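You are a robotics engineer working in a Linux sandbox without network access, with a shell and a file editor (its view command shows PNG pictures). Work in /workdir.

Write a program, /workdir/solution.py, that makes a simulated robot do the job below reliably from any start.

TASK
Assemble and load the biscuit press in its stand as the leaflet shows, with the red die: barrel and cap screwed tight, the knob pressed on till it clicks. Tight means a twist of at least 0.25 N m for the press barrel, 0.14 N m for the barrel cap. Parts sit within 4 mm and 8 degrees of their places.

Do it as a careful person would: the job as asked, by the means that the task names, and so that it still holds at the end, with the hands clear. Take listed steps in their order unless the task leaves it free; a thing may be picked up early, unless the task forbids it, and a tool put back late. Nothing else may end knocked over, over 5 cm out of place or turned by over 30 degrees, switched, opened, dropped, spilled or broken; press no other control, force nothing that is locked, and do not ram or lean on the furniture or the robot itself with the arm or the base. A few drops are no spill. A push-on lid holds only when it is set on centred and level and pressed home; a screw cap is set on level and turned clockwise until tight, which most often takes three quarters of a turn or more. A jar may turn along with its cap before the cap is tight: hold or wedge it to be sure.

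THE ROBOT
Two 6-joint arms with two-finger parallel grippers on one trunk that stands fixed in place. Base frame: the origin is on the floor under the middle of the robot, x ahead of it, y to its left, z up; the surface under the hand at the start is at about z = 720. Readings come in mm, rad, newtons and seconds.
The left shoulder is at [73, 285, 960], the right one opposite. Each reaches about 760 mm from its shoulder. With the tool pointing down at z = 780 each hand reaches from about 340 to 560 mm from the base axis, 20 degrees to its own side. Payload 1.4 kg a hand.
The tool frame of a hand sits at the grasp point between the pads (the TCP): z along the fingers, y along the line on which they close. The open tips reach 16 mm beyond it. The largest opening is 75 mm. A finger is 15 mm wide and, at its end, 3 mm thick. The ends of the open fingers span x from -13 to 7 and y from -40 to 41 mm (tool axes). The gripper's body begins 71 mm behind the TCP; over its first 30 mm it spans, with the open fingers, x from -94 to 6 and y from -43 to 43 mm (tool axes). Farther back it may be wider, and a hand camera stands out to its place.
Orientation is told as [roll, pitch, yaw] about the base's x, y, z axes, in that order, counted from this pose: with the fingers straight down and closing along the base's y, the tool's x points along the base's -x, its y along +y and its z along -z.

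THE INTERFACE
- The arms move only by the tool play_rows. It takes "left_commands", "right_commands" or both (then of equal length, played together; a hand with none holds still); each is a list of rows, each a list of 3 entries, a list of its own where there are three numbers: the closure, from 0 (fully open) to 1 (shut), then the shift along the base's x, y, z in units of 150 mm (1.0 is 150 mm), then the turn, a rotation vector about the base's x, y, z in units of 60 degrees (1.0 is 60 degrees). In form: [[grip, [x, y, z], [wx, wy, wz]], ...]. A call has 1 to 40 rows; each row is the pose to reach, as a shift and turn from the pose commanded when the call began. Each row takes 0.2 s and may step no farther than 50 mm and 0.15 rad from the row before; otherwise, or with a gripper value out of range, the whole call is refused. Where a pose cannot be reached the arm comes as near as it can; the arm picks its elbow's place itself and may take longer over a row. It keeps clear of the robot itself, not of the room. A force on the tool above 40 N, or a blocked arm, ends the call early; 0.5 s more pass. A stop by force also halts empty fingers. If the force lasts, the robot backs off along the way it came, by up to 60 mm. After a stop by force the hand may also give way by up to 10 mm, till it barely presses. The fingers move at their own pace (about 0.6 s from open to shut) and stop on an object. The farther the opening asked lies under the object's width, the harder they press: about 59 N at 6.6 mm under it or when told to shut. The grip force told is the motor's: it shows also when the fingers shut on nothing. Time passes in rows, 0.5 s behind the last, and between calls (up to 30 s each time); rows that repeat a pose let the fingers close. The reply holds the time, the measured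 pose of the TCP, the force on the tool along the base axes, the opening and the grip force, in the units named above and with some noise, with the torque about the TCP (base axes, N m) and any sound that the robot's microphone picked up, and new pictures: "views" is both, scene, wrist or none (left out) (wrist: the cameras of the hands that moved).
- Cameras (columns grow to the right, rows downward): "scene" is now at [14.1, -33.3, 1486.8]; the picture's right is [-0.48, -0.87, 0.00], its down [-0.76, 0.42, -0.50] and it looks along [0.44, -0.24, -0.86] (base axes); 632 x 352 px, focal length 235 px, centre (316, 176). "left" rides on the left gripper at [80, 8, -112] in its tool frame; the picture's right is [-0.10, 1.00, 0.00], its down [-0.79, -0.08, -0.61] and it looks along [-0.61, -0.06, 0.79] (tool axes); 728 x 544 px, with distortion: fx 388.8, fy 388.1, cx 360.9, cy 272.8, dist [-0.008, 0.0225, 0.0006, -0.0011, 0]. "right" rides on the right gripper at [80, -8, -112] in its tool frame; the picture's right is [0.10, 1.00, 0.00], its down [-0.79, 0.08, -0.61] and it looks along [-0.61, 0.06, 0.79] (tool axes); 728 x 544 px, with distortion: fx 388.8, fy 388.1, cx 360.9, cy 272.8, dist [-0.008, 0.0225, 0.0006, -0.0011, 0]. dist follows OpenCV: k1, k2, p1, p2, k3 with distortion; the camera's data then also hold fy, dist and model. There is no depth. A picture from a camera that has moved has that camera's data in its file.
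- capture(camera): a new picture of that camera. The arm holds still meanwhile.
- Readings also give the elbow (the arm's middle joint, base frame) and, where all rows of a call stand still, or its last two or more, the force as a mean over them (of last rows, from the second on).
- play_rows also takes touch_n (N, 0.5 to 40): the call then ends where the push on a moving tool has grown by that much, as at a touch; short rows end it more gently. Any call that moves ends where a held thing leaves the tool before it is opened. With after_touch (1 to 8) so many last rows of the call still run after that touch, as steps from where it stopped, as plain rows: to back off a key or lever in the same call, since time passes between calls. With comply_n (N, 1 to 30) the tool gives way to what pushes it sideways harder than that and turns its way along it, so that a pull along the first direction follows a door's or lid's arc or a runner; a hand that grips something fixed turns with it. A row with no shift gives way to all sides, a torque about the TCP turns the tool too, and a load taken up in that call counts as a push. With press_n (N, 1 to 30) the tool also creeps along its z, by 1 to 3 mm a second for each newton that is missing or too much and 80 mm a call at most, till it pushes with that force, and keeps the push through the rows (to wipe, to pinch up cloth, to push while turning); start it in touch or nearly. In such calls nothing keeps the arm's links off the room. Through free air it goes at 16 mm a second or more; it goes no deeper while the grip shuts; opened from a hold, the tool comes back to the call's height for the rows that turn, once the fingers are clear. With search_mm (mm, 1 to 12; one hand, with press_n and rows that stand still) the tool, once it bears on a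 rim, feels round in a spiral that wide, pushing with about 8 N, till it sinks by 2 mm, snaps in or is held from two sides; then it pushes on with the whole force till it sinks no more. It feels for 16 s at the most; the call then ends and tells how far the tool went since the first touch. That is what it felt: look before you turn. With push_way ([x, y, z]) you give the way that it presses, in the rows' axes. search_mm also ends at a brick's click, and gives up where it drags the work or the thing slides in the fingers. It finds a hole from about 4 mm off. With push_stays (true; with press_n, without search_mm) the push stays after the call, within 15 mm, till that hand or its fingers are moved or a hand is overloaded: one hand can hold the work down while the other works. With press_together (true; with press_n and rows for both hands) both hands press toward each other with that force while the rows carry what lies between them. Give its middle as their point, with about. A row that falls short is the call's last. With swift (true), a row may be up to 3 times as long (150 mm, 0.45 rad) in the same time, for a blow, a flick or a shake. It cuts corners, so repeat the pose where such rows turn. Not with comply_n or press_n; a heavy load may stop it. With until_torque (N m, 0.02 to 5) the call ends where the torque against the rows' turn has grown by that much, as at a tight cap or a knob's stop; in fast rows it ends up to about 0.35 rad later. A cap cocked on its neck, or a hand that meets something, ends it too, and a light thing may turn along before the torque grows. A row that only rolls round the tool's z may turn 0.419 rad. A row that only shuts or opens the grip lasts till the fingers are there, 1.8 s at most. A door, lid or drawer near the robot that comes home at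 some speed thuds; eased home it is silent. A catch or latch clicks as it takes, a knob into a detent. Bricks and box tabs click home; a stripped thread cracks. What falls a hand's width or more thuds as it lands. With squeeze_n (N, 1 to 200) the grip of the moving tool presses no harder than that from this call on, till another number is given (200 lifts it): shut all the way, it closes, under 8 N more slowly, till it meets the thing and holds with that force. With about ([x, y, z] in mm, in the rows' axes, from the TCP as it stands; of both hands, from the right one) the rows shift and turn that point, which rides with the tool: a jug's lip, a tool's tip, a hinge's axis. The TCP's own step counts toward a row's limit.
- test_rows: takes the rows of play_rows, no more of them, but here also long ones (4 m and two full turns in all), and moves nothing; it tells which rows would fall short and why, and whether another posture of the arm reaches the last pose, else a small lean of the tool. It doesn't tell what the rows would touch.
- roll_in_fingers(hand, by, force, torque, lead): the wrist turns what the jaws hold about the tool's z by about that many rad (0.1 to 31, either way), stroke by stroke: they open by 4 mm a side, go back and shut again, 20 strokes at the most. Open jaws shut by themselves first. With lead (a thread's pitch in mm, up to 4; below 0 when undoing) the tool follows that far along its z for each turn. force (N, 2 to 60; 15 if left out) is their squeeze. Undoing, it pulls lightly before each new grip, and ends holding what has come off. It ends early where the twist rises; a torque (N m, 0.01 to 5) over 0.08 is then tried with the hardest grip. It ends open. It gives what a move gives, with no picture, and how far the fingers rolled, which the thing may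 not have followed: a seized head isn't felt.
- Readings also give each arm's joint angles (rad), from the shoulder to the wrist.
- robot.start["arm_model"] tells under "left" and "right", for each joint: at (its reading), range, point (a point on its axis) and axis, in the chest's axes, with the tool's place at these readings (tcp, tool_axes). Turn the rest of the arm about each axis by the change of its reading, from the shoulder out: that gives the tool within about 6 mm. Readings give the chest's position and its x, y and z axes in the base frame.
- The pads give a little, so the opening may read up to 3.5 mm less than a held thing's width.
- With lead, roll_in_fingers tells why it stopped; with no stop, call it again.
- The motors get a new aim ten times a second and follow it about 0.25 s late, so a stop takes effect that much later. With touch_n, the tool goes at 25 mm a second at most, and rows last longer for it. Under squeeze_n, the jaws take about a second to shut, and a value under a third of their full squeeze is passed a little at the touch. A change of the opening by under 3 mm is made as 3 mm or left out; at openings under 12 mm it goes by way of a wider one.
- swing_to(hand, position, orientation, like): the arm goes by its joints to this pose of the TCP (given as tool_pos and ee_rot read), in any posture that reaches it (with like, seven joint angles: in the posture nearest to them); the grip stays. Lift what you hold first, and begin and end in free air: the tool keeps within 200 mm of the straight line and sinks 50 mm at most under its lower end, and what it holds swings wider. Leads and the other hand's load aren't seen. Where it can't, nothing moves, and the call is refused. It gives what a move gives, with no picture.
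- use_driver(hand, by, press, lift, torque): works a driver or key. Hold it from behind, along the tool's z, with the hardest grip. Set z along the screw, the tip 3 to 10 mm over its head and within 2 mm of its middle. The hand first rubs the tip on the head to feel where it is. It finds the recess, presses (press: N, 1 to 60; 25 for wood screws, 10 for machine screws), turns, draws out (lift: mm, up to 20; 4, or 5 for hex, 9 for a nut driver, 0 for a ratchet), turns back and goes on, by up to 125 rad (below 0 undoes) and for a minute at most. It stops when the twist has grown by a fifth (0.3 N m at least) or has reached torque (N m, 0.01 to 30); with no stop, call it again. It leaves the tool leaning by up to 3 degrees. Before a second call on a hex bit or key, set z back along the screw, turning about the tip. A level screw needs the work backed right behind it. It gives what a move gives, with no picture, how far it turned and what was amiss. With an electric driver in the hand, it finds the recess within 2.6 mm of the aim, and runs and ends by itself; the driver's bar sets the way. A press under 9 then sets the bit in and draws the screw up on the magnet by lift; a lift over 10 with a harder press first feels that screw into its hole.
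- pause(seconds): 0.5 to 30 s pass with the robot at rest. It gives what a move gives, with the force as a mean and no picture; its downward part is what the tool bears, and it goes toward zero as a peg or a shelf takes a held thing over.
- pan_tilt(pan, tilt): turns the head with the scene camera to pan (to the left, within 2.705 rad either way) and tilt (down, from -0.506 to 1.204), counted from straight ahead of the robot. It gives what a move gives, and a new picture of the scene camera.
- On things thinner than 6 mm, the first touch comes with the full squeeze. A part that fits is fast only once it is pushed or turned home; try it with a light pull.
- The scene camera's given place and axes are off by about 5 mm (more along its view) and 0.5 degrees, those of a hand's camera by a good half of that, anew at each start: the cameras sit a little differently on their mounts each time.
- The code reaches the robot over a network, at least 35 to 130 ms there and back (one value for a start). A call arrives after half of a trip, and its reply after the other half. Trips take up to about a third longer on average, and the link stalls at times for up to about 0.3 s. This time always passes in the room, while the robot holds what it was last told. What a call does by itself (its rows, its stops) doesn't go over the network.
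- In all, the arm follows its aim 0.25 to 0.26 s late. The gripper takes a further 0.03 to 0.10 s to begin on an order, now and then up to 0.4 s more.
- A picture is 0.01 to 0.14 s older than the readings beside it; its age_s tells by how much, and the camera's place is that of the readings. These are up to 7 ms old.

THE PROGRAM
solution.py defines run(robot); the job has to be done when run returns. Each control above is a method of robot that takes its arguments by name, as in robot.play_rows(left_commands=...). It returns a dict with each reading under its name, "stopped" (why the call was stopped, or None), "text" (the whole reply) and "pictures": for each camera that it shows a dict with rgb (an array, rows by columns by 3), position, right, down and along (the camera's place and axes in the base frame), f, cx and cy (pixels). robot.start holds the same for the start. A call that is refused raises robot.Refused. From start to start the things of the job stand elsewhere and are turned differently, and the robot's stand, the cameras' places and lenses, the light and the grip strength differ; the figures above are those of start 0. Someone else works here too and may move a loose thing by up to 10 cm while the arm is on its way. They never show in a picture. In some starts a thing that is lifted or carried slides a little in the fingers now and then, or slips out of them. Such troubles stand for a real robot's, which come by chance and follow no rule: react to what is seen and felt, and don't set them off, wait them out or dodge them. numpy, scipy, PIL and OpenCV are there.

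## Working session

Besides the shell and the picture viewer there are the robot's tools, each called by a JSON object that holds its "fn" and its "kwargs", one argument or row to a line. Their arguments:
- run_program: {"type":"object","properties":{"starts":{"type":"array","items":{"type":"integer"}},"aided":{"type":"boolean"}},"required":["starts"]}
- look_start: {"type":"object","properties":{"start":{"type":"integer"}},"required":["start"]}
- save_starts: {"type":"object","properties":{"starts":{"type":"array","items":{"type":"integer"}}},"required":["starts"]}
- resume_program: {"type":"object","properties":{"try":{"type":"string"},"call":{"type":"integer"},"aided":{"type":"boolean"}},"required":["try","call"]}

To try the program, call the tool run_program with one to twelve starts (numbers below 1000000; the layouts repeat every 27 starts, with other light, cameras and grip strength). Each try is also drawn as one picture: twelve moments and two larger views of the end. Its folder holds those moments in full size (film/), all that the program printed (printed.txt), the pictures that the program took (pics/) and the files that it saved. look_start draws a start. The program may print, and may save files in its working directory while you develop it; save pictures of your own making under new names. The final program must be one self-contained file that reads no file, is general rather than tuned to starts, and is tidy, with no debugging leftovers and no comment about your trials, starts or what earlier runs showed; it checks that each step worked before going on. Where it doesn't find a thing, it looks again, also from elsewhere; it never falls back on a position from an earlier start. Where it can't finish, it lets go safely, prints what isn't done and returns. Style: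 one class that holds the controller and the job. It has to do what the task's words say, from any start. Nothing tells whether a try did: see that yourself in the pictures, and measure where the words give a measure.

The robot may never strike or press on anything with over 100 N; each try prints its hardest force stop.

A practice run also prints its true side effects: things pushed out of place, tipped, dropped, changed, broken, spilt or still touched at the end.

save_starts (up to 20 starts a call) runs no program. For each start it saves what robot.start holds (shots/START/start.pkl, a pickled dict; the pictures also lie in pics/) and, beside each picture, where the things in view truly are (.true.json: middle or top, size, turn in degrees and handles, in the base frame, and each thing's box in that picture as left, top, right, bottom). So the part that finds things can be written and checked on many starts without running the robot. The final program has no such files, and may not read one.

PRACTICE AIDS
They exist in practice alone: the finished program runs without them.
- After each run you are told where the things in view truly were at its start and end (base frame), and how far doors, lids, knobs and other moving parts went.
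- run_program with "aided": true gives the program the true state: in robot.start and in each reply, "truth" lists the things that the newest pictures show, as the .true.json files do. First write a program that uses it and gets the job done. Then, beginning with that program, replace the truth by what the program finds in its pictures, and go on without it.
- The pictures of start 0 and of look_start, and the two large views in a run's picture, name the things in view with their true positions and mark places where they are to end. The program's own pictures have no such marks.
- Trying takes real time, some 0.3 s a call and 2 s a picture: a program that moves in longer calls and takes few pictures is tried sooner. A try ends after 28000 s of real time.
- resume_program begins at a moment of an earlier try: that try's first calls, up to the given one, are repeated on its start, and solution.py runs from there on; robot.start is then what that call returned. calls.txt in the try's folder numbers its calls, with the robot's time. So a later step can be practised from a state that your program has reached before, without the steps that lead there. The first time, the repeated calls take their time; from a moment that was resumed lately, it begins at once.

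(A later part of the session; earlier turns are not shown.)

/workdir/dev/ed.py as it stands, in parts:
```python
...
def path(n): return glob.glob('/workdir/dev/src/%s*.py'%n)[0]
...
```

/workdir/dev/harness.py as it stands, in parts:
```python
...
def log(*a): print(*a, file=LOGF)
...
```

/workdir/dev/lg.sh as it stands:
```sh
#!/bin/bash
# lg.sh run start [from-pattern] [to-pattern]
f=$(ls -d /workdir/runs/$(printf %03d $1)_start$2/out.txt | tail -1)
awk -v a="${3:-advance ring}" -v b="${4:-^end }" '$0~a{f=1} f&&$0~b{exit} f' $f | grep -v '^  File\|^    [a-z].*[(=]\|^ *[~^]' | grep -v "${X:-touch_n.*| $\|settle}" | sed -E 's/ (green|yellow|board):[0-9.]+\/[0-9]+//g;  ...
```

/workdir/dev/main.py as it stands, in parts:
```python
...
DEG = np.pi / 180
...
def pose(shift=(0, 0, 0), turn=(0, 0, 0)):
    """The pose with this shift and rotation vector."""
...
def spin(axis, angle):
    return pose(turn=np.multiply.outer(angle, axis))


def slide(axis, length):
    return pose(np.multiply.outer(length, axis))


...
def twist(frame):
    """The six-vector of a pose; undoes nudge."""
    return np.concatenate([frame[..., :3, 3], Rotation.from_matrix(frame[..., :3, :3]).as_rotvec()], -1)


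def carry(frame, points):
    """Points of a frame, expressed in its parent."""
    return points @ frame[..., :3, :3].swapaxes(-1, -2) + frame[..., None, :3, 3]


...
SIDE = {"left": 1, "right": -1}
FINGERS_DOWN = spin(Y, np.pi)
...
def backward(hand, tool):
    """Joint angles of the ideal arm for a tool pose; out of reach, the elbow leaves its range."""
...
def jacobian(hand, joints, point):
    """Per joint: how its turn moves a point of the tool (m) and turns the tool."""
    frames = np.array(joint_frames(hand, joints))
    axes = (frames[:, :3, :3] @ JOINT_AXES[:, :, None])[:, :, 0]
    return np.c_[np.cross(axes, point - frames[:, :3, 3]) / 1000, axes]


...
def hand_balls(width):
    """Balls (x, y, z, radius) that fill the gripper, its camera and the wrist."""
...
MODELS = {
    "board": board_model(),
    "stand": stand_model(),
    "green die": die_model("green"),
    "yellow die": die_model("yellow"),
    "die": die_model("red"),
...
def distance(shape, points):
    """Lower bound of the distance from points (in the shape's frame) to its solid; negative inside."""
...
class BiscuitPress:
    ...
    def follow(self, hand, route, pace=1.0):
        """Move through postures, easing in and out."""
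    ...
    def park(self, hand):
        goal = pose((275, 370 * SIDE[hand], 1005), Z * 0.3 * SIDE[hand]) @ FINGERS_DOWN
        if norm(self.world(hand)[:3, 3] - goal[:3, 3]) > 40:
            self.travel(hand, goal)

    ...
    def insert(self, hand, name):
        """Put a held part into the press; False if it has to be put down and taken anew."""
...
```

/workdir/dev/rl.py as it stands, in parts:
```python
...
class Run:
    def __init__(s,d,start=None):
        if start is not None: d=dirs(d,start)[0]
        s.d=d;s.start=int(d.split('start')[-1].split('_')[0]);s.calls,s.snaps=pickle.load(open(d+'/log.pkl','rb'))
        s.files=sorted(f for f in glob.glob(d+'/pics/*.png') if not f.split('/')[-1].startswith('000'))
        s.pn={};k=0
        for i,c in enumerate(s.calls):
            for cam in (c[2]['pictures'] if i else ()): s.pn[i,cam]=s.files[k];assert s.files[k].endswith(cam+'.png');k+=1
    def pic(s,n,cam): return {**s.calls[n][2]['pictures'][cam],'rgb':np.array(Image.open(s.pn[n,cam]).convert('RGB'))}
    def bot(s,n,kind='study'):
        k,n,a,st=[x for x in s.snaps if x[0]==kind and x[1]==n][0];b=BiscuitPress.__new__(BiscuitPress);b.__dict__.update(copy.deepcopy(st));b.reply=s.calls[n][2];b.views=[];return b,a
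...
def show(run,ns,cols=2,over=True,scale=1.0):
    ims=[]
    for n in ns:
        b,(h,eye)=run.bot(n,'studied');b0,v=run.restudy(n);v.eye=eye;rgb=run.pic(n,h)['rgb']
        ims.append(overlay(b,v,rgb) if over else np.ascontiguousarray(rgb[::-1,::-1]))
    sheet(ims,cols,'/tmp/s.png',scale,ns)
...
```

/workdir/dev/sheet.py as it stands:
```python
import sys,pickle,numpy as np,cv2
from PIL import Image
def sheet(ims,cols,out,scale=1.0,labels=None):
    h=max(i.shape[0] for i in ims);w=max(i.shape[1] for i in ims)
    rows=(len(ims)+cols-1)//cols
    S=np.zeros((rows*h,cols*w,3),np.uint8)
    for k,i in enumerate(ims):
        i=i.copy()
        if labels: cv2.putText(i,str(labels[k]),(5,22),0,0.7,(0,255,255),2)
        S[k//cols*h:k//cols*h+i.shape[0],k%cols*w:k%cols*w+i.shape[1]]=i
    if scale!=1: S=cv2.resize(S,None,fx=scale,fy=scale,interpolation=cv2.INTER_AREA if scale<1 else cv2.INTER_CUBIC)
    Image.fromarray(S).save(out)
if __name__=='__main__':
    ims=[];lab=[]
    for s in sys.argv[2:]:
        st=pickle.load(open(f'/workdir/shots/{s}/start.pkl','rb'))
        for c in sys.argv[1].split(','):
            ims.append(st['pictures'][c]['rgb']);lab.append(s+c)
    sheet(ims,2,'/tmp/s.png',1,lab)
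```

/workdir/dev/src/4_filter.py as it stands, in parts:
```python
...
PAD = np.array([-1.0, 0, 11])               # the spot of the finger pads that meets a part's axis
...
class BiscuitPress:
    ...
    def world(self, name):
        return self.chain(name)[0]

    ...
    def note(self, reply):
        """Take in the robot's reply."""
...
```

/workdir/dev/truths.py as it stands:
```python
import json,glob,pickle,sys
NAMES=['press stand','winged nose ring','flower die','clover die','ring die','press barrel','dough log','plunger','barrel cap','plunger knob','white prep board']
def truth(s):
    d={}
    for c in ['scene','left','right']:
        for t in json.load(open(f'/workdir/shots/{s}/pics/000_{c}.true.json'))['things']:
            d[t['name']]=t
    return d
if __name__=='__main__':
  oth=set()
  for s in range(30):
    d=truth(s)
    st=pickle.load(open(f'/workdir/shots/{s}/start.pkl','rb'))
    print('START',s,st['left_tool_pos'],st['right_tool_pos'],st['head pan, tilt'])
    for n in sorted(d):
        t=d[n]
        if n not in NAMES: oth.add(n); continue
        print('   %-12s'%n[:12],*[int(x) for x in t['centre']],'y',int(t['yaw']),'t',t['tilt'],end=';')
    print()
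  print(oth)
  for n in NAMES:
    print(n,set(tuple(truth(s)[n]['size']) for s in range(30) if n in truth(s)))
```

View /tmp/s.png

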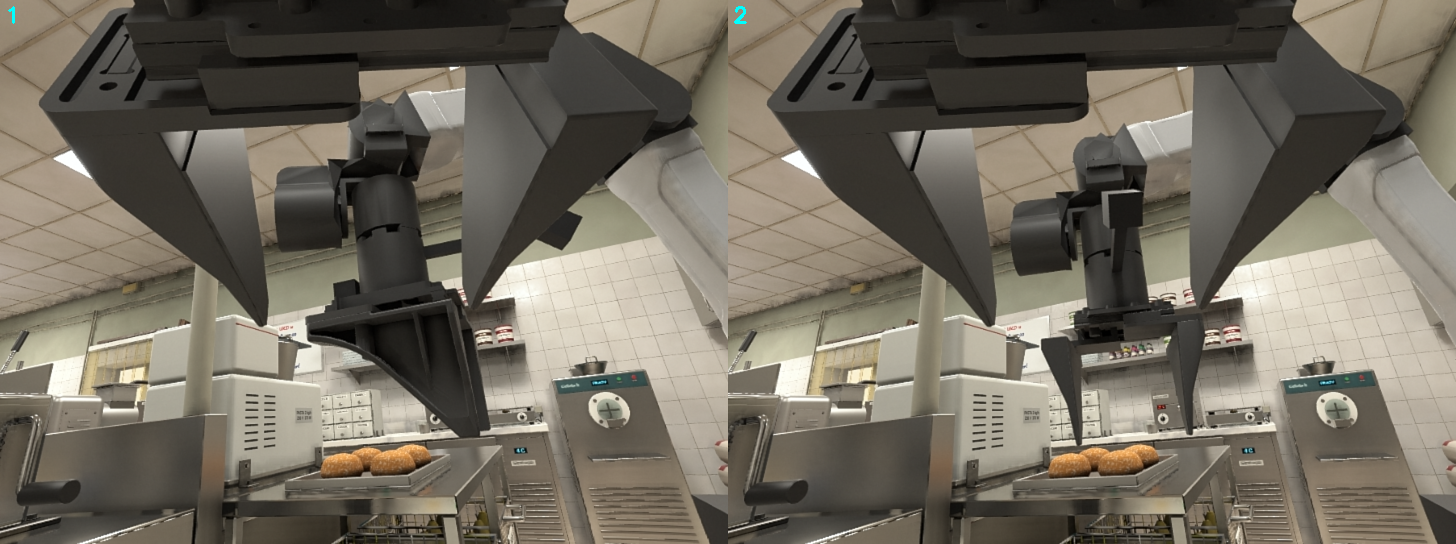

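```bash
cd /workdir/dev
cat > /tmp/v.py <<'E'
import sys;sys.path.insert(0,'/workdir/dev')
from rl import *
np.set_printoptions(precision=2)
r=Run(17,6)
# replay commanded pose
def reading(rep,h):
    return pose(rep[h+'_tool_pos'],Rotation.from_euler('xyz',rep[h+'_ee_rot']).as_rotvec())@FINGERS_DOWN
for n0,n1,h in ((2378,2389,'right'),(2396,2408,'right'),(2918,2958,'right')):
    b,_=r.bot(n0,'studied');cmd=b.command[h]
    for n in range(n0+1,n1+1):
        name,k,rep=r.calls[n];row=k[h+'_commands'][-1]
        new=pose(turn=np.array(row[2])*60*DEG)@cmd;new[:3,3]=cmd[:3,3]+150*np.array(row[1]);cmd=new
        m=reading(rep,h);qc,qm=backward(h,cmd),backward(h,m)
        J=jacobian(h,qm,m[:3,3]);tau=J@-np.r_[rep[h+'_wrist_force'],rep[h+'_moment']]
        if n>n1-9 or n in(2941,2942): print(n,'d',(cmd-m)[:3,3],'%.0f'%norm((cmd-m)[:3,3]),'rot %.2f'%norm(twist(cmd@inv(m))[3:]),'dq',(qc-qm),'kp',(tau/(qc-qm)).round(0),'q',qm,rep['stopped'])
E
python /tmp/v.py; grep -h 'blocked' ../runs/0*/out.txt | grep -v STOP | cut -c1-200 | sort | uniq | head -5
```

```text
   #2389 right 6 {} F [-8.0, -1.2, 2.3] M [-0.06, 0.0, -0.03] w 35.0 53.5 | stops so far: 1 stopped in row 6 (right hand): the arm was blocked; the commanded pose is now the measured one
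   #2408 right 6 {} F [-8.3, -0.9, 4.1] M [-0.03, 0.02, -0.03] w 35.0 53.2 | stops so far: 2 stopped in row 6 (right hand): the arm was blocked; the commanded pose is now the measured one
   #2427 right 6 {} F [-7.3, -3.3, 3.6] M [-0.06, -0.09, -0.03] w 34.6 53.2 | stops so far: 3 stopped in row 6 (right hand): the arm was blocked; the commanded pose is now the measured one
   #2446 right 6 {} F [-6.6, -1.3, 2.3] M [-0.1, 0.03, -0.03] w 34.6 52.8 | stops so far: 4 stopped in row 6 (right hand): the arm was blocked; the commanded pose is now the measured one
   #2465 right 6 {} F [-6.9, -2.9, 3.2] M [-0.03, -0.05, -0.03] w 34.6 53.1 | stops so far: 5 stopped in row 6 (right hand): the arm was blocked; the commanded pose is now the measured oneTraceback (most recent call last):
  File "/tmp/v.py", line 4, in <module>
    r=Run(17,6)
  File "/workdir/dev/rl.py", line 17, in __init__
    for cam in (c[2]['pictures'] if i else ()): s.pn[i,cam]=s.files[k];assert s.files[k].endswith(cam+'.png');k+=1
                                                                              ~~~~~~~~~~~~~~~~~~~^^^^^^^^^^^^
AssertionError
```

```bash
cd /workdir/dev; sed -i "s/s.files=sorted(f for f in glob.glob(d+'\/pics\/\*.png') if not f.split('\/')\[-1\].startswith('000'))/s.files=sorted((f for f in glob.glob(d+'\/pics\/*.png') if not f.split('\/')[-1].startswith('000')),key=lambda f:int(f.split('\/')[-1].split('_')[0]))/" rl.py; python /tmp/v.py
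```

```text
2381 d [ 2.62  1.29 -3.22] 4 rot 0.00 dq [ 0.    0.01 -0.01 -0.01 -0.   -0.  ] kp [-529.   -8.   94.  107.  167.   -0.] q [0.27 0.71 1.29 0.29 0.1  0.07] None
2382 d [-23.65  -8.   -39.74] 47 rot 0.14 dq [-0.    0.04  0.02  0.09 -0.   -0.  ] kp [275.  53.  52.   2.  45.   4.] q [0.28 0.72 1.29 0.31 0.09 0.06] None
2383 d [-41.27 -12.01 -64.57] 78 rot 0.23 dq [ 0.    0.06  0.04  0.12 -0.01 -0.  ] kp [-237.   60.   68.   11.   19.  -20.] q [0.27 0.73 1.3  0.3  0.09 0.06] None
2384 d [-59.29 -18.49 -85.12] 105 rot 0.31 dq [-0.    0.09  0.06  0.17 -0.01  0.  ] kp [-1935.    70.    82.    11.    -3.  -742.] q [0.28 0.73 1.32 0.28 0.09 0.06] None
2385 d [ -80.11  -24.86 -108.88] 137 rot 0.40 dq [-0.    0.12  0.08  0.2  -0.01 -0.  ] kp [ 658.   75.   72.    9.   16. 2745.] q [0.28 0.73 1.33 0.27 0.09 0.06] None
2386 d [-100.23  -29.92 -125.33] 163 rot 0.49 dq [ 0.    0.14  0.09  0.25 -0.02 -0.  ] kp [339.  77.  81.  10.  -5.  16.] q [0.27 0.73 1.34 0.26 0.09 0.07] None
2387 d [-122.14  -37.41 -138.96] 189 rot 0.57 dq [ 0.    0.16  0.11  0.29 -0.02 -0.  ] kp [-417.   82.   81.   11.   11.   10.] q [0.27 0.74 1.34 0.26 0.09 0.07] None
2388 d [-145.06  -44.35 -152.61] 215 rot 0.66 dq [ 0.    0.19  0.12  0.34 -0.03 -0.  ] kp [-31.  81.  83.  11.   9.  -0.] q [0.27 0.75 1.36 0.25 0.09 0.07] None
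2389 d [-179.55  -56.13 -191.57] 268 rot 0.84 dq [-0.    0.26  0.13  0.45 -0.03 -0.  ] kp [1173.    3.   -9.   -3.    7.  -27.] q [0.28 0.71 1.37 0.18 0.09 0.07] stopped in row 6 (right hand): the arm was blocked; the commanded pose is now the measured one
2400 d [-2.57 -1.31 -9.54] 10 rot 0.02 dq [-0.    0.01  0.    0.01  0.   -0.  ] kp [-19. 124. 345.  91.   4. -12.] q [0.27 0.71 1.29 0.26 0.09 0.07] None
2401 d [-25.88  -8.6  -42.51] 51 rot 0.16 dq [-0.    0.04  0.02  0.1  -0.01 -0.  ] kp [98. 49. 61.  4. 11. 52.] q [0.27 0.71 1.29 0.31 0.09 0.07] None
2402 d [-39.8  -13.39 -57.77] 71 rot 0.22 dq [-0.    0.05  0.04  0.13 -0.01  0.  ] kp [217.  60.  69.   9.  29.  24.] q [0.27 0.73 1.3  0.3  0.09 0.06] None
2403 d [-60.46 -18.86 -85.63] 107 rot 0.31 dq [-0.    0.08  0.07  0.16 -0.01  0.  ] kp [1139.   84.   73.   12.   16.   14.] q [0.27 0.74 1.32 0.27 0.09 0.06] None
2404 d [ -80.92  -25.69 -110.05] 139 rot 0.40 dq [-0.    0.12  0.08  0.2  -0.01  0.  ] kp [-162.   83.   79.   12.    6. -111.] q [0.27 0.73 1.34 0.26 0.09 0.07] None
2405 d [-100.51  -32.43 -125.54] 164 rot 0.49 dq [-0.    0.15  0.08  0.26 -0.02 -0.  ] kp [-52.  79.  92.  11.   5.  97.] q [0.27 0.73 1.36 0.24 0.09 0.07] None
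2406 d [-122.89  -38.73 -139.44] 190 rot 0.57 dq [-0.    0.16  0.11  0.3  -0.02 -0.  ] kp [161.  84.  86.  11.  13. -39.] q [0.27 0.74 1.35 0.25 0.09 0.07] None
2407 d [-145.81  -46.06 -153.58] 217 rot 0.66 dq [-0.    0.19  0.13  0.34 -0.02 -0.  ] kp [ -5.  78.  75.  10.  10. -21.] q [0.27 0.74 1.36 0.24 0.09 0.07] None
2408 d [-181.16  -57.2  -192.54] 270 rot 0.84 dq [-0.    0.26  0.13  0.46 -0.03 -0.  ] kp [870.   7.  -4.  -2.   9. -90.] q [0.27 0.71 1.38 0.16 0.1  0.07] stopped in row 6 (right hand): the arm was blocked; the commanded pose is now the measured one
2941 d [-111.49  -42.66 -119.2 ] 169 rot 0.52 dq [-0.01  0.13  0.09  0.3  -0.02 -0.03] kp [73. 78. 78.  9.  1. 10.] q [ 0.3   0.78  1.37  0.2  -0.02 -0.05] None
2942 d [-115.84  -41.92 -125.66] 176 rot 0.54 dq [-0.01  0.14  0.09  0.3  -0.02 -0.03] kp [50. 77. 84. 10. -2. 13.] q [ 0.3   0.78  1.38  0.19 -0.02 -0.05] None
2950 d [-112.92  -52.52 -125.29] 177 rot 0.54 dq [-0.02  0.14  0.1   0.3  -0.07 -0.08] kp [120.  86.  89.  11.   8.   8.] q [ 0.3   0.78  1.38  0.19 -0.05 -0.08] None
2951 d [-112.06  -55.31 -125.04] 177 rot 0.54 dq [-0.02  0.14  0.1   0.29 -0.08 -0.08] kp [80. 79. 75.  9.  8.  9.] q [ 0.31  0.78  1.37  0.2  -0.07 -0.09] None
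2952 d [-111.72  -55.22 -124.79] 176 rot 0.54 dq [-0.02  0.14  0.09  0.3  -0.08 -0.09] kp [91. 75. 79.  9.  8.  8.] q [ 0.31  0.78  1.38  0.19 -0.07 -0.1 ] None
2953 d [-111.26  -57.92 -124.87] 177 rot 0.54 dq [-0.02  0.14  0.1   0.3  -0.09 -0.1 ] kp [94. 77. 80. 10.  9.  8.] q [ 0.31  0.78  1.38  0.19 -0.09 -0.12] None
2954 d [-111.17  -57.7  -124.81] 177 rot 0.54 dq [-0.02  0.14  0.1   0.3  -0.09 -0.1 ] kp [100.  84.  85.  10.   8.   8.] q [ 0.31  0.78  1.38  0.19 -0.1  -0.13] None
2955 d [-110.32  -60.34 -124.61] 177 rot 0.55 dq [-0.03  0.14  0.09  0.3  -0.1  -0.11] kp [96. 79. 84. 10.  8.  8.] q [ 0.31  0.78  1.38  0.19 -0.11 -0.14] None
2956 d [-110.44  -60.73 -124.73] 177 rot 0.55 dq [-0.03  0.14  0.1   0.3  -0.1  -0.11] kp [100.  84.  86.  10.   8.   8.] q [ 0.31  0.78  1.38  0.18 -0.12 -0.15] None
2957 d [-109.75  -63.34 -124.32] 178 rot 0.54 dq [-0.03  0.14  0.1   0.29 -0.1  -0.11] kp [77. 79. 74. 10.  7.  9.] q [ 0.32  0.78  1.38  0.19 -0.14 -0.18] None
2958 d [-109.17  -63.01 -124.  ] 177 rot 0.54 dq [-0.03  0.14  0.09  0.3  -0.1  -0.12] kp [82. 80. 78.  9.  7.  8.] q [ 0.32  0.78  1.38  0.19 -0.15 -0.19] None
```

```bash
cd /workdir/dev; cat > /tmp/v.py <<'E'
import sys;sys.path.insert(0,'/workdir/dev')
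from rl import *
ims=[]
for s,ns in ((3,(211,213)),(26,(406,408)),(6,(1656,1669))):
    r=Run(17,s)
    for n in ns: ims.append(np.ascontiguousarray(r.pic(n,'right')['rgb'][::-1,::-1]))
sheet(ims,3,'/tmp/s.png',0.7,list(range(6)))
E
python /tmp/v.py; W=200 ./lg.sh 17 10 | grep -v 'wind\|squeeze\|until' | head -60
```

```text
#24 t47 advance ring
#24 t47 plan ring -> R{hand=left cost=2.06 spot=None} 0.2s
#24 t47 pick ring R{hand=left cost=2.06 spot=None}
   #27 look left die:0.92/0 ring:0.76/2
   #29 look left die:0.93/0 ring:0.78/1
   #31 look left die:0.87/0 ring:0.79/1
   #36 look left die:0.97/0 ring:0.86/0
#36 t99 advance ring
#36 t99 insert left ring
   #38 look left stand:0.80/6 knob:0.91/0 cap:0.87/0 ring:0.81/0
   #41 look left stand:0.67/2 knob:0.88/0 cap:0.87/1 ring:0.79/0
#44 t121 enter left ring 0.00 28 -> True 7.1s
#48 t126 check_seat left ring 16 0.00
   #49 look left stand:0.81/0 knob:0.92/0 cap:0.88/0 barrel:0.54/2 ring:0.78/1
#49 t127 advance ring
   in_place ring True xy [ 0.2 -0.1] h 15.9 lean 0.3 st[370 -17 744 y-30 t0] ri[370 -17 758 y-30 t0]
#49 t127 advance die
#49 t127 plan die -> R{hand=left cost=1.62 spot=None} 0.2s
#49 t127 pick die R{hand=left cost=1.62 spot=None}
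   #51 look left die:0.95/1
   #53 look left !die:0.00/0
#53 t135 advance die
#53 t135 locate die
   #56 look left
   #58 look left stand:0.90/2 cap:1.00/0 ring:0.72/0
#58 t149 find die 2 views 0.55 -> True 0.3s
#58 t149 plan die -> R{hand=left cost=1.62 spot=None} 0.2s
#58 t149 pick die R{hand=left cost=1.62 spot=None}
   #60 look left stand:0.76/0 die:0.96/0 knob:0.94/0 dough:0.77/1 ring:0.48/1
   #62 look left stand:0.79/0 die:0.99/0 knob:0.88/0 dough:0.76/1 barrel:0.44/1
   #64 look left stand:0.80/1 die:0.97/0 dough:0.55/1 barrel:0.36/1
   #68 look left stand:0.83/1 die:0.98/0 knob:0.89/0 dough:0.71/0 !barrel:0.30/0
#68 t166 advance die
#68 t166 insert left die
   #70 look left stand:0.74/1 die:0.97/0 knob:0.91/0 cap:0.85/0 ring:0.78/1
   #73 look left stand:0.70/1 die:0.89/0 knob:0.84/0 cap:0.86/0 ring:0.84/2
#75 t181 enter left die 2.88 24.30 -> True 4.2s
#79 t186 check_seat left die 5 2.88
   #80 look left stand:0.84/0 die:0.65/4 knob:0.91/0 cap:0.83/0 barrel:0.47/0 ring:0.53/0
#80 t187 advance die
   in_place die True xy [0.5 0.8] h 3.5 lean 0.2 st[370 -17 744 y-30 t0] di[371 -16 754 y68 t0]
#80 t187 advance barrel
#80 t187 plan barrel -> R{hand=left cost=6.03 spot=None} 4.3s
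#80 t187 pick barrel R{hand=left cost=6.03 spot=None}
   #82 look left stand:0.90/0 knob:0.89/4 dough:0.63/1 cap:0.97/3 !barrel:0.32/5
   #84 look left dough:0.71/3 barrel:0.77/5
   #86 look left dough:0.61/1 !barrel:0.18/3
#87 t205 advance barrel
#87 t205 plan barrel -> R{hand=left cost=9.11 spot=None} 4.6s
#87 t205 pick barrel R{hand=left cost=9.11 spot=None}
   #89 look left knob:0.96/3 !dough:0.02/0 cap:0.90/3 !barrel:0.12/6
#89 t219 advance barrel
#89 t219 locate barrel
   #92 look left !dough:0.04/0 cap:0.77/0
   #94 look left knob:0.95/2 !dough:0.03/0 cap:0.91/0 plunger:0.74/0
#94 t230 find barrel 2 views 0.55 -> False 2.3s
   #96 look left stand:0.83/15 die:0.82/0 knob:0.91/0 !dough:0.05/0 cap:0.87/1 ring:0.52/2 plunger:0.79/0
   #98 look left stand:0.92/4 die:0.86/0 knob:0.93/0 cap:0.89/0 ring:0.52/0 plunger:0.75/0
   #100 look left stand:0.97/0 cap:0.90/1
   #103 look right stand:0.70/4 die:0.66/0 knob:0.90/1 !dough:0.03/1 cap:0.85/0 ring:0.56/0 plunger:0.77/2
```

View /tmp/s.png

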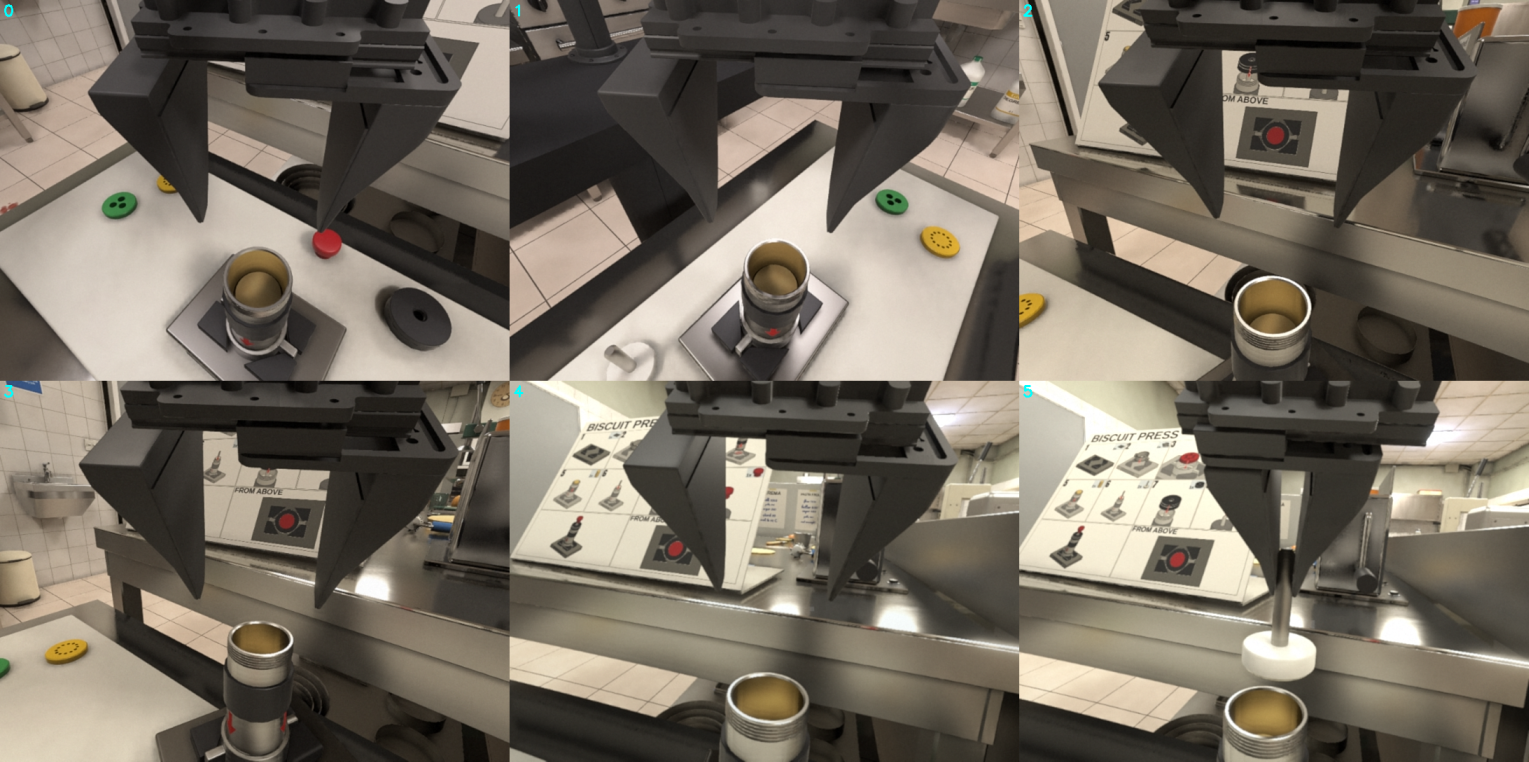

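```bash
cd /workdir/dev; cat > /tmp/v.py <<'E'
import sys;sys.path.insert(0,'/workdir/dev')
from rl import *
r=Run(17,10)
for n in list(range(80,100)):
    name,k,rep=r.calls[n];T={x['name']:x for x in rep.get('truth',[])}
    print(n,name,len(k.get('left_commands',[])),rep['t'],rep['left_tool_pos'],rep['left_wrist_force'],rep.get('heard'),[(a[:6],T[a]['centre'],T[a]['yaw'],T[a]['tilt']) for a in ('press barrel','dough log') if a in T])
show(r,[82,84,86,89],2)
E
python /tmp/v.py
```

```text
80 play_rows 1 186.6 [363.4, -19.9, 844.0] [-0.6, -0.9, -1.6] None [('press ', [611.0, -135.0, 754.0], 19.0, 78), ('dough ', [643.0, -239.0, 740.0], 93.0, 90)]
81 play_rows 26 196.9 [574.4, -98.8, 818.2] [-2.2, 0.9, 0.6] None [('press ', [611.0, -135.0, 754.0], 19.0, 78), ('dough ', [643.0, -239.0, 740.0], 93.0, 90)]
82 play_rows 1 197.7 [574.5, -98.8, 818.6] [-1.7, 0.1, 0.7] None [('press ', [611.0, -135.0, 754.0], 19.0, 78), ('dough ', [643.0, -239.0, 740.0], 93.0, 90)]
83 play_rows 4 200.2 [593.9, -119.6, 787.5] [-7.2, 5.4, 1.5] None [('press ', [611.0, -135.0, 754.0], 19.0, 78), ('dough ', [643.0, -239.0, 740.0], 93.0, 90)]
84 play_rows 1 201.1 [594.1, -120.0, 788.5] [-1.7, 1.1, 0.6] None [('press ', [611.0, -135.0, 754.0], 19.0, 78), ('dough ', [643.0, -239.0, 740.0], 93.0, 90)]
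85 play_rows 2 202.8 [602.6, -134.8, 779.6] [0.5, 0.0, 0.8] None [('press ', [611.0, -135.0, 754.0], 19.0, 78), ('dough ', [643.0, -239.0, 740.0], 93.0, 90)]
86 play_rows 1 203.7 [602.5, -134.8, 779.4] [-1.6, 1.8, 1.1] None [('press ', [616.0, -152.0, 753.0], -55.0, 80), ('dough ', [643.0, -239.0, 740.0], 93.0, 90)]
87 play_rows 4 205.4 [598.4, -131.9, 789.7] [-5.8, 4.7, 0.5] None [('press ', [656.0, -257.0, 747.0], 109.0, 90), ('dough ', [657.0, -347.0, 740.0], 98.0, 90)]
88 play_rows 39 218.5 [553.5, -137.8, 811.9] [-3.7, 4.6, 2.2] None [('press ', [648.0, -234.0, 747.0], 109.0, 90), ('dough ', [663.0, -390.0, 740.0], 98.0, 90)]
89 play_rows 1 219.3 [553.8, -137.6, 812.3] [-0.1, 1.0, 1.0] None [('press ', [648.0, -234.0, 747.0], 109.0, 90), ('dough ', [663.0, -390.0, 740.0], 98.0, 90)]
90 play_rows 6 221.3 [551.5, -136.2, 847.0] [-4.2, 3.6, 0.5] None [('press ', [648.0, -234.0, 747.0], 109.0, 90), ('dough ', [663.0, -390.0, 740.0], 98.0, 90)]
91 play_rows 10 224.0 [518.6, -75.6, 862.5] [0.0, -1.3, -0.1] None [('press ', [648.0, -234.0, 747.0], 109.0, 90), ('dough ', [663.0, -390.0, 740.0], 98.0, 90)]
92 play_rows 1 224.9 [518.6, -75.6, 862.5] [1.3, -1.5, -0.1] None [('press ', [648.0, -234.0, 747.0], 109.0, 90), ('dough ', [663.0, -390.0, 740.0], 98.0, 90)]
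93 play_rows 15 228.6 [541.9, -30.5, 856.7] [-1.4, -0.3, -0.6] None [('press ', [648.0, -234.0, 747.0], 109.0, 90), ('dough ', [663.0, -390.0, 740.0], 98.0, 90)]
94 play_rows 1 229.5 [541.7, -30.6, 856.9] [1.6, -1.2, 0.6] None [('press ', [648.0, -234.0, 747.0], 109.0, 90), ('dough ', [663.0, -390.0, 740.0], 98.0, 90)]
95 play_rows 11 234.8 [327.4, 92.9, 940.0] [3.7, -1.8, 1.3] None [('press ', [648.0, -234.0, 747.0], 109.0, 90), ('dough ', [663.0, -390.0, 740.0], 98.0, 90)]
96 play_rows 1 235.6 [326.5, 93.8, 939.3] [-3.7, 3.3, -2.0] None [('press ', [648.0, -234.0, 747.0], 109.0, 90), ('dough ', [663.0, -390.0, 740.0], 98.0, 90)]
97 play_rows 6 237.6 [316.9, 205.2, 939.9] [0.6, -1.3, 1.3] None [('press ', [648.0, -234.0, 747.0], 109.0, 90), ('dough ', [663.0, -390.0, 740.0], 98.0, 90)]
98 play_rows 1 238.5 [316.9, 205.1, 939.8] [1.1, -0.6, 0.2] None [('press ', [648.0, -234.0, 747.0], 109.0, 90), ('dough ', [663.0, -390.0, 740.0], 98.0, 90)]
99 play_rows 6 240.5 [316.9, 314.0, 939.7] [1.3, 0.0, -0.3] None [('press ', [648.0, -234.0, 747.0], 109.0, 90), ('dough ', [663.0, -390.0, 740.0], 98.0, 90)]
```

View /tmp/s.png

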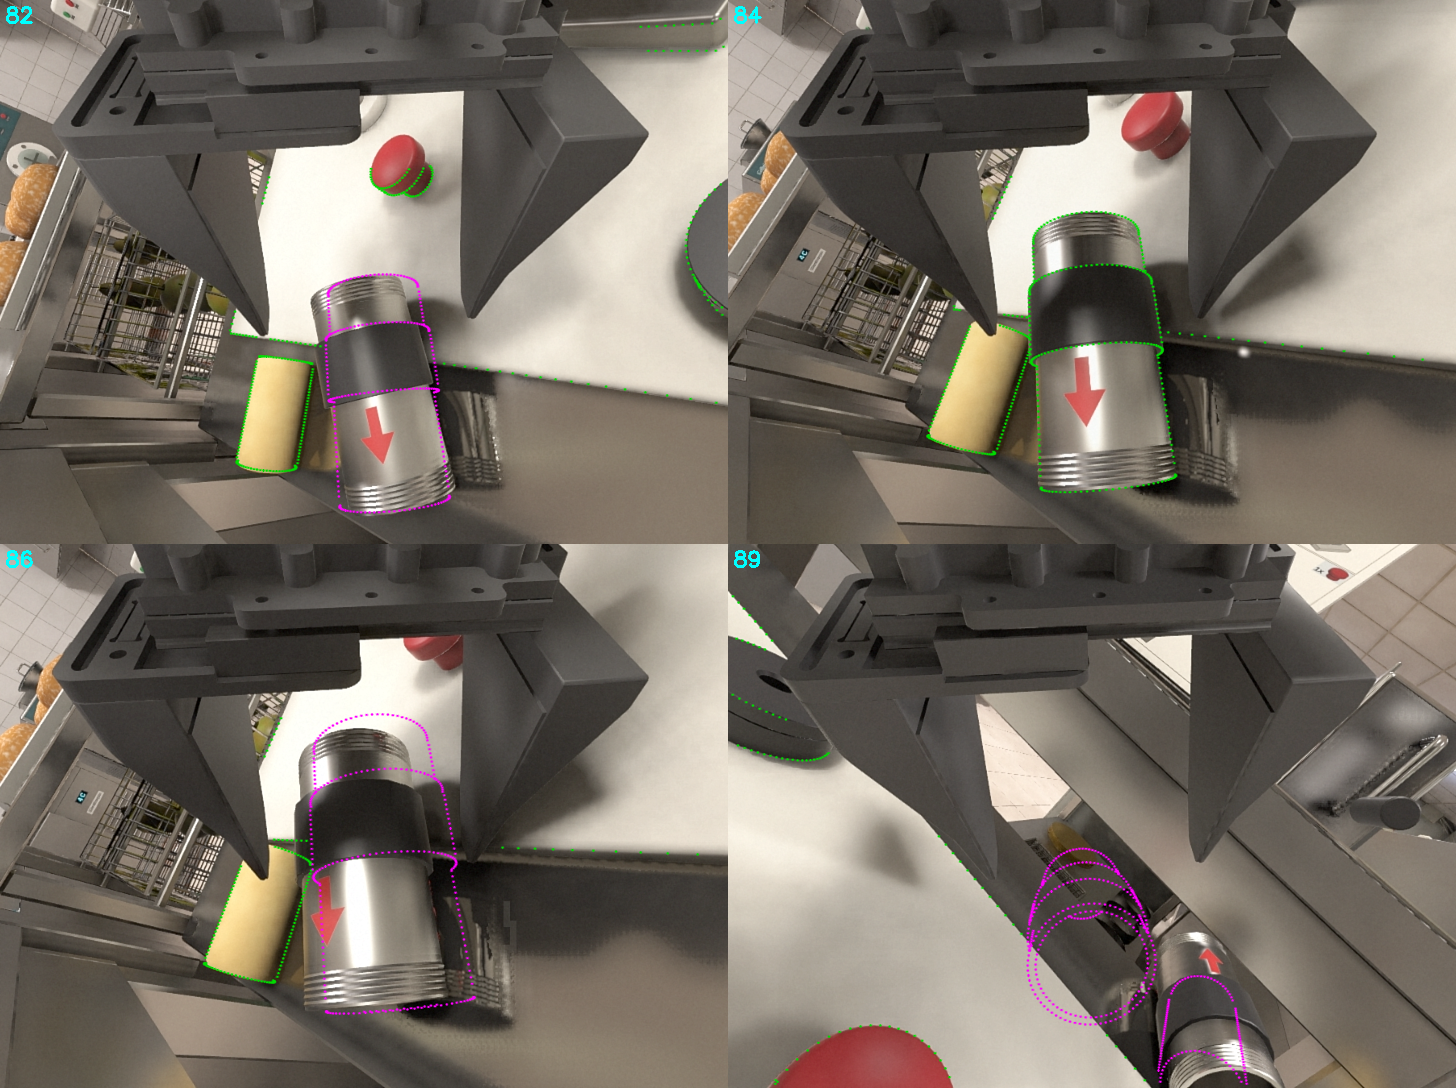

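```bash
cd /workdir/dev; cat > /tmp/v.py <<'E'
import sys;sys.path.insert(0,'/workdir/dev')
from rl import *
r=Run(17,10)
b,_=r.bot(84,'studied');h='left'
B=b.world('barrel');print('barrel',B[:3,3],B[:3,2],carry(B,MODELS['barrel'].centre[None]))
print('q',b.joints[h],'droop',b.droop[h]/DEG)
cmd=b.command[h]
for n in (84,85,86,87):
    b.note(r.calls[n][2]);T=b.world(h);balls=hand_balls(75)
    d=distance(MODELS['barrel'],carry(inv(B)@T,balls[:,:3]))-balls[:,3];i=d.argmin()
    print(n,'barrel in tool',(inv(T)@B@pose((0,0,60)))[:3,3],(inv(T)@B)[:3,2],'min',d[i],balls[i],'q',(b.joints[h]/DEG), r.calls[n][2]['left_gripper_width'])
    P=carry(T,balls[:,:3]);print('   lowest',(P[:,2]-balls[:,3]).min(),balls[(P[:,2]-balls[:,3]).argmin()])
print(r.calls[85][1]);print(r.calls[85][2]['text'][:900])
for row in r.calls[85][1]['left_commands']:
    new=pose(turn=np.array(row[2])*60*DEG)@cmd;new[:3,3]=cmd[:3,3]+150*np.array(row[1]);print(backward(h,new)/DEG)
E
python /tmp/v.py
```

```text
barrel [ 647.9 -120.5  741.7] [-0.9 -0.3  0.2] [[ 601.9 -136.4  752.8]]
q [-0.6  1.2  1.   0.2 -0.3 -1.8] droop [0. 0. 0. 0. 0. 0.]
84 barrel in tool [-5.9  0.2 32.2] [-1.  -0.  -0.3] min 14.191593575201281 [-6.6 39.  13.5  1.7] q [ -37.1   70.1   54.6   12.3  -18.5 -105. ] 75.1
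   lowest 738.9084829880239 [  3.7 -39.   14.5   1.7]
85 barrel in tool [-9.1 -5.3 14.2] [-1.   0.  -0.3] min 5.21867825330252 [ -6.6 -39.   13.5   1.7] q [ -37.8   75.9   45.6   14.4  -18.  -104.4] 75.1
   lowest 729.1824796960213 [  3.7 -39.   14.5   1.7]
86 barrel in tool [-9.  -5.1 14.1] [-1.   0.  -0.3] min 5.430808051234357 [ -6.6 -39.   13.5   1.7] q [ -37.8   76.    45.4   14.6  -18.  -104.4] 75.1
   lowest 729.0194466020655 [  3.7 -39.   14.5   1.7]
87 barrel in tool [-6.3 -8.4 25.1] [-1.  -0.  -0.3] min 3.9935704412142803 [ -6.6 -39.   13.5   1.7] q [ -37.8   74.1   45.5   18.   -18.  -104.4] 75.1
   lowest 739.9672671320143 [  3.7 -39.   14.5   1.7]
{'left_commands': [[0.0, [0.015041398540184521, -0.055564717886118636, -0.05236389988348265], [0.004552001921130557, -0.004830958025150891, 0.0017239843597542197]], [0.0, [0.03619356177318802, -0.10222526150919965, -0.10453100506102146], [0.0032667041713930487, -0.007729858247546657, 0.002755952321918542]]], 'touch_n': 15}
t: 202.8
left_tool_pos: [602.6, -134.8, 779.6]
left_ee_rot: [0.82, -0.042, -2.628]
left_wrist_force: [0.5, 0.0, 0.8]
left_moment: [0.06, 0.06, -0.04]
left_gripper_width: 75.1
left_finger_force: 0.1
left_joint angles: [0.66, 1.325, 0.0, 0.794, 0.253, 1.257, -1.822]
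left_elbow: [278.0, 131.1, 1024.1]
right_tool_pos: [284.5, -373.7, 1005.3]
right_ee_rot: [-0.005, -0.04, -0.337]
right_wrist_force: [-0.2, 0.4, -0.4]
right_moment: [0.01, 0.04, -0.04]
right_gripper_width: 75.1
right_finger_force: 0.1
right_joint angles: [-0.318, -0.002, 0.0, 1.721, 1.382, 1.576, 0.019]
right_elbow: [78.2, -305.9, 1223.8]
left joints allow a turn about the tool's z of: [0.175, -0.524]
chest position: [-0.0, -0.2, 960.1]
chest axes: [[1.0, 0.0, 0.0], [0.0, 1.0, 0.0], [0.0, 0.0, 1.0]]
head pan, tilt: [0.0, 1.052]
[ -37.7   73.5   50.1   13.6  -17.9 -104.5]
[ -38.1   76.8   45.3   14.8  -17.6 -104.2]
```

```bash
cd /workdir/dev; cat build.py ed.py; head -5 ../runs/017_start3/calls.txt; sed -n '183,187p' ../runs/017_start3/calls.txt | cut -c1-200; cat t_plan.py; cat truths.py | head -30; cat fake.py
```

```text
import glob,sys
src=''.join(open(f).read() for f in sorted(glob.glob('/workdir/dev/src/[0-9]*.py')))
open('/workdir/dev/main.py','w').write(src)
if len(sys.argv)>1:
    if sys.argv[1]!='final': src+='\n\n'+open('/workdir/dev/harness.py').read()+'\n'+''.join(open('/workdir/dev/'+a+'.py').read() for a in sys.argv[1:] if a!='dev')
    open('/workdir/solution.py','w').write(src)
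"ed(file, old, new) and defn(file, source of a def replacing the one of the same name)"
import re,glob
def path(n): return glob.glob('/workdir/dev/src/%s*.py'%n)[0]
def ed(n,old,new,count=1):
    p=path(n);s=open(p).read();assert s.count(old)>=1,('missing',old);assert count!=1 or s.count(old)==1,('many',old);open(p,'w').write(s.replace(old,new))
def span(s,name,ind):
    m=re.search(r'^%sdef %s\('%(ind,name),s,re.M)
    if not m: return None
    e=re.search(r'\n\n+(?= {0,%d}\S)|\n*\Z'%len(ind),s[m.start():]);return m.start(),m.start()+e.start()
def defn(src,after=None):
    src=src.strip('\n');ind,name=re.match(r'( *)def (\w+)',src).groups()
    for p in sorted(glob.glob('/workdir/dev/src/*.py')):
        s=open(p).read();sp=span(s,name,ind)
        if sp: open(p,'w').write(s[:sp[0]]+src+s[sp[1]:]);return
    for p in sorted(glob.glob('/workdir/dev/src/*.py')):
        s=open(p).read();sp=after and span(s,after,ind)
        if sp: open(p,'w').write(s[:sp[1]]+('\n\n' if ind else '\n\n\n')+src+s[sp[1]:]);return
    raise KeyError(name)
def rm(name,ind='    '):
    for p in sorted(glob.glob('/workdir/dev/src/*.py')):
        s=open(p).read();sp=span(s,name,ind)
        if sp: open(p,'w').write(s[:sp[0]].rstrip('\n')+s[sp[1]:]);return
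    raise KeyError(name)
1 3.2 s play_rows
2 5.0 s play_rows
3 6.2 s pan_tilt
4 13.4 s play_rows
5 14.2 s play_rows
183 454.8 s play_rows
184 456.8 s play_rows
185 457.6 s play_rows
186 461.2 s play_rows
187 462.0 s swing_to
from rl import *
def world(s):
    st=pickle.load(open(f'/workdir/shots/{s}/start.pkl','rb'));b=BiscuitPress(Record(start=st));T=truth(s)
    B=T['white prep board'];Bp=pose([*B['centre'][:2],730],Z*B['yaw']*DEG);b.believe('board',Bp,spread(1,1))
    for n in list(MODELS)[1:]:
        if TN[n] not in T: continue
        t=T[TN[n]];c=carry(inv(Bp),np.array([t['centre']]))[0];R=spin(Z,(t['yaw']-B['yaw'])*DEG)
        if t['tilt']>60: R=R@spin(Y,-t['tilt']*DEG)
        elif t['tilt']:
            o=np.array([np.sign(c[0]),0,0]) if abs(c[0])>355 and abs(c[1])<138 else np.array([0,np.sign(c[1]),0]);R=spin(np.cross(Z,o),t['tilt']*DEG)@R
        f=pose(c)@R@pose(-MODELS[n].centre)
        if not t['tilt']: f[2,3]=0
        b.believe(n,f,spread(1,1),'board')
    for h in SIDE: b.joints[h]=backward(h,pose((275,370*SIDE[h],1005),Z*0.3*SIDE[h])@FINGERS_DOWN)
    return b
if __name__=='__main__':
  for s in eval(sys.argv[1]):
    b=world(s);out=[];t=time.time()
    for n in JOB:
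        o=n[:2]+':'
        for k in range(4):
            try: p=b.plan(n)
            except RuntimeError: o+=' NONE';break
            o+=' %s%.0f/%.1f'%(p.hand[0],(lambda g:np.arctan2(-g[2,0],-g[2,2])/DEG)(p.grasp),p.cost)
            if b.slack: o+='s%d'%b.slack
            if p.spot is None: break
            o+='>%s'%('U' if p.spot[2,2]>.9 else 'L');b.frames[n]=inv(b.world('board'))@p.spot
        b.slack=0;b.believe(n,inv(b.world('stand'))@b.seat(n,JOB[n].seat),spread(1,1),'stand')
        if n in TIGHT: h,st=b.plan_stroke(n);o+=' [%s%.0f:%d]'%(h[0],lean(st[0]@FINGERS_DOWN)/DEG,5*len(st)-5)
        out.append(o);b.believe(n,inv(b.world('stand'))@b.seat(n,JOB[n].seat),spread(1,1),'stand')
    print(s,'%.0fs'%(time.time()-t),' | '.join(out),flush=True)
import json,glob,pickle,sys
NAMES=['press stand','winged nose ring','flower die','clover die','ring die','press barrel','dough log','plunger','barrel cap','plunger knob','white prep board']
def truth(s):
    d={}
    for c in ['scene','left','right']:
        for t in json.load(open(f'/workdir/shots/{s}/pics/000_{c}.true.json'))['things']:
            d[t['name']]=t
    return d
if __name__=='__main__':
  oth=set()
  for s in range(30):
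    d=truth(s)
    st=pickle.load(open(f'/workdir/shots/{s}/start.pkl','rb'))
    print('START',s,st['left_tool_pos'],st['right_tool_pos'],st['head pan, tilt'])
    for n in sorted(d):
        t=d[n]
        if n not in NAMES: oth.add(n); continue
        print('   %-12s'%n[:12],*[int(x) for x in t['centre']],'y',int(t['yaw']),'t',t['tilt'],end=';')
    print()
  print(oth)
  for n in NAMES:
    print(n,set(tuple(truth(s)[n]['size']) for s in range(30) if n in truth(s)))
import sys,pickle,json,runpy,os
sys.path.insert(0,'/workdir/dev')
from kin import *
from truths import truth
class Fake:
    class Refused(Exception):pass
    def __init__(s,n):
        s.start=pickle.load(open(f'/workdir/shots/{n}/start.pkl','rb'));s.start['truth']=list(truth(n).values());s.st=dict(s.start);s.st['pictures']={}
    def play_rows(s,**k):
        for h in SIDE:
            rows=k.get(h+'_commands')
            if rows:
                assert len(rows)<=40
                g,d,w=rows[-1];p=np.array(s.st[h+'_tool_pos'])+np.array(d)*150;R=rv(np.array(w)*np.pi/3)@rpy(s.st[h+'_ee_rot'])
                a=ik(h,p,R)
                if a is None or (a<LO).any() or (a>HI).any(): print('!!!!UNREACH',h,p,a)
                s.st=dict(s.st);s.st[h+'_tool_pos']=p;s.st[h+'_ee_rot']=torpy(R)
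        return s.st
    def __getattr__(s,n): return lambda **k:s.st
os.chdir('/tmp');runpy.run_path('/workdir/solution.py')['run'](Fake(int(sys.argv[1])))
```

```bash
cd /workdir/dev; cat > x_two.py <<'E'
def body(b):
    for h in SIDE: b.park(h)
    P = np.array([450., -40, 900])
    def rows(h, tools):
        start = b.command[h]
        return [[0.9, s, t] for s, t in zip(((tools[:, :3, 3] - start[:3, 3]) / 150).tolist(), (twist(tools @ inv(start))[:, 3:] / (60 * DEG)).tolist())]
    for az in (-0.75, -1.4):
        side = pose(P) @ spin(Z, az) @ spin(Y, -82 * DEG) @ FINGERS_DOWN @ pose(-PAD)
        b.opening['left'] = 9; b.opening['right'] = 35
        b.follow('left', np.array([backward('left', b.command['left']), backward('left', side)]))
        log('left', b.reply['left_tool_pos'], side[:3, 3])
        for yaw in (0.6, -0.6, 1.8):
            top = pose(P + (0, 0, 130)) @ spin(Z, 0.6) @ spin(Y, -15 * DEG) @ spin(Z, yaw - 0.6) @ FINGERS_DOWN
            b.follow('right', np.array([backward('right', b.command['right']), backward('right', top)]))
            tools = slide(Z, -np.arange(1, 25) * 10.) @ top
            r = b.robot.test_rows(right_commands=rows('right', tools))
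            log(az, yaw, {k: v for k, v in r.items() if k not in ('pictures', 'truth')})
        b.park('right')
    b.park('left')
E
python build.py x_two
```

```text
(no output)
```

{"fn": "run_program", "kwargs": {
  "starts": [3],
  "aided": true
}}

```text
start 3: the program ran to its end; ended at 12 s after 4 calls; force stops 0; side effects: none; picture: runs/018_start3/film.png
truly, at the start (base frame, mm): press stand middle [419.0, -108.0, 744.0], turned -92.0 degrees; winged nose ring middle [374.0, 34.0, 742.0], turned -125.0 degrees; flower die middle [345.0, 208.0, 734.0], turned 113.0 degrees; dough log middle [429.0, -336.0, 765.0], turned -103.0 degrees; plunger middle [348.0, -222.0, 763.0], turned -124.0 degrees; press barrel middle [532.0, -6.0, 757.0], turned 60.0 degrees; barrel cap middle [525.0, -241.0, 739.0], turned 9.0 degrees; plunger knob middle [551.0, -126.0, 744.0], turned -156.0 degrees; clover die middle [452.0, 156.0, 734.0], turned -92.0 degrees; ring die middle [531.0, 129.0, 734.0], turned -92.0 degrees; white prep board middle [439.0, -109.0, 725.0], turned -92.0 degrees; pasta roller crank middle [753.0, -345.0, 928.0], turned to -0.0 degrees (shut 0.0, open 360.0); cooking apple middle [371.0, -624.0, 666.0], turned -8.0 degrees; biscuit press leaflet middle [766.0, -27.0, 1005.0], turned -88.0 degrees
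truly, at the end (base frame, mm): press stand middle [419.0, -108.0, 744.0], turned -92.0 degrees; winged nose ring middle [374.0, 34.0, 742.0], turned -125.0 degrees; flower die middle [345.0, 208.0, 734.0], turned 113.0 degrees; dough log middle [429.0, -336.0, 765.0], turned -103.0 degrees; plunger middle [348.0, -222.0, 763.0], turned -124.0 degrees; press barrel middle [532.0, -6.0, 757.0], turned 60.0 degrees; barrel cap middle [525.0, -241.0, 739.0], turned 9.0 degrees; plunger knob middle [551.0, -126.0, 744.0], turned -156.0 degrees; white prep board middle [439.0, -109.0, 725.0], turned -92.0 degrees; ring die middle [531.0, 129.0, 734.0], turned -92.0 degrees; clover die middle [452.0, 156.0, 734.0], turned -92.0 degrees; biscuit press leaflet middle [766.0, -27.0, 1005.0], turned -88.0 degrees; pasta roller crank middle [753.0, -345.0, 928.0], turned to -0.0 degrees (shut 0.0, open 360.0)
truly, parts that move: pasta roller crank turns from 0 (shut) to 360 (open) degrees: -0 at the start, -0 to -0 on the way, -0 at the end
^^^^^^^^^^^^^^^^^^^^^^^^^^^^^^^^^^^^^^^^^^^^^^^^^^^^^^^^^^^^^^^^
  File "solution.py", line 1100, in follow
    self.send(hand, forward(hand, np.stack([np.interp(times, clock, column) for column in dense.T], -1)))
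    ~~~~~~~~~^^^^^^^^^^^^^^^^^^^^^^^^^^^^^^^^^^^^^^^^^^^^^^^^^^^^^^^^^^^^^^^^^^^^^^^^^^^^^^^^^^^^^^^^^^^^
  File "solution.py", line 1703, in send
    try: return _send(b, hand, tools, **k)
                ~~~~~^^^^^^^^^^^^^^^^^^^^^
  File "solution.py", line 1088, in send
    raise InterruptedError(trouble)
InterruptedError: right hand out of reach, approached as far as the arm can
```

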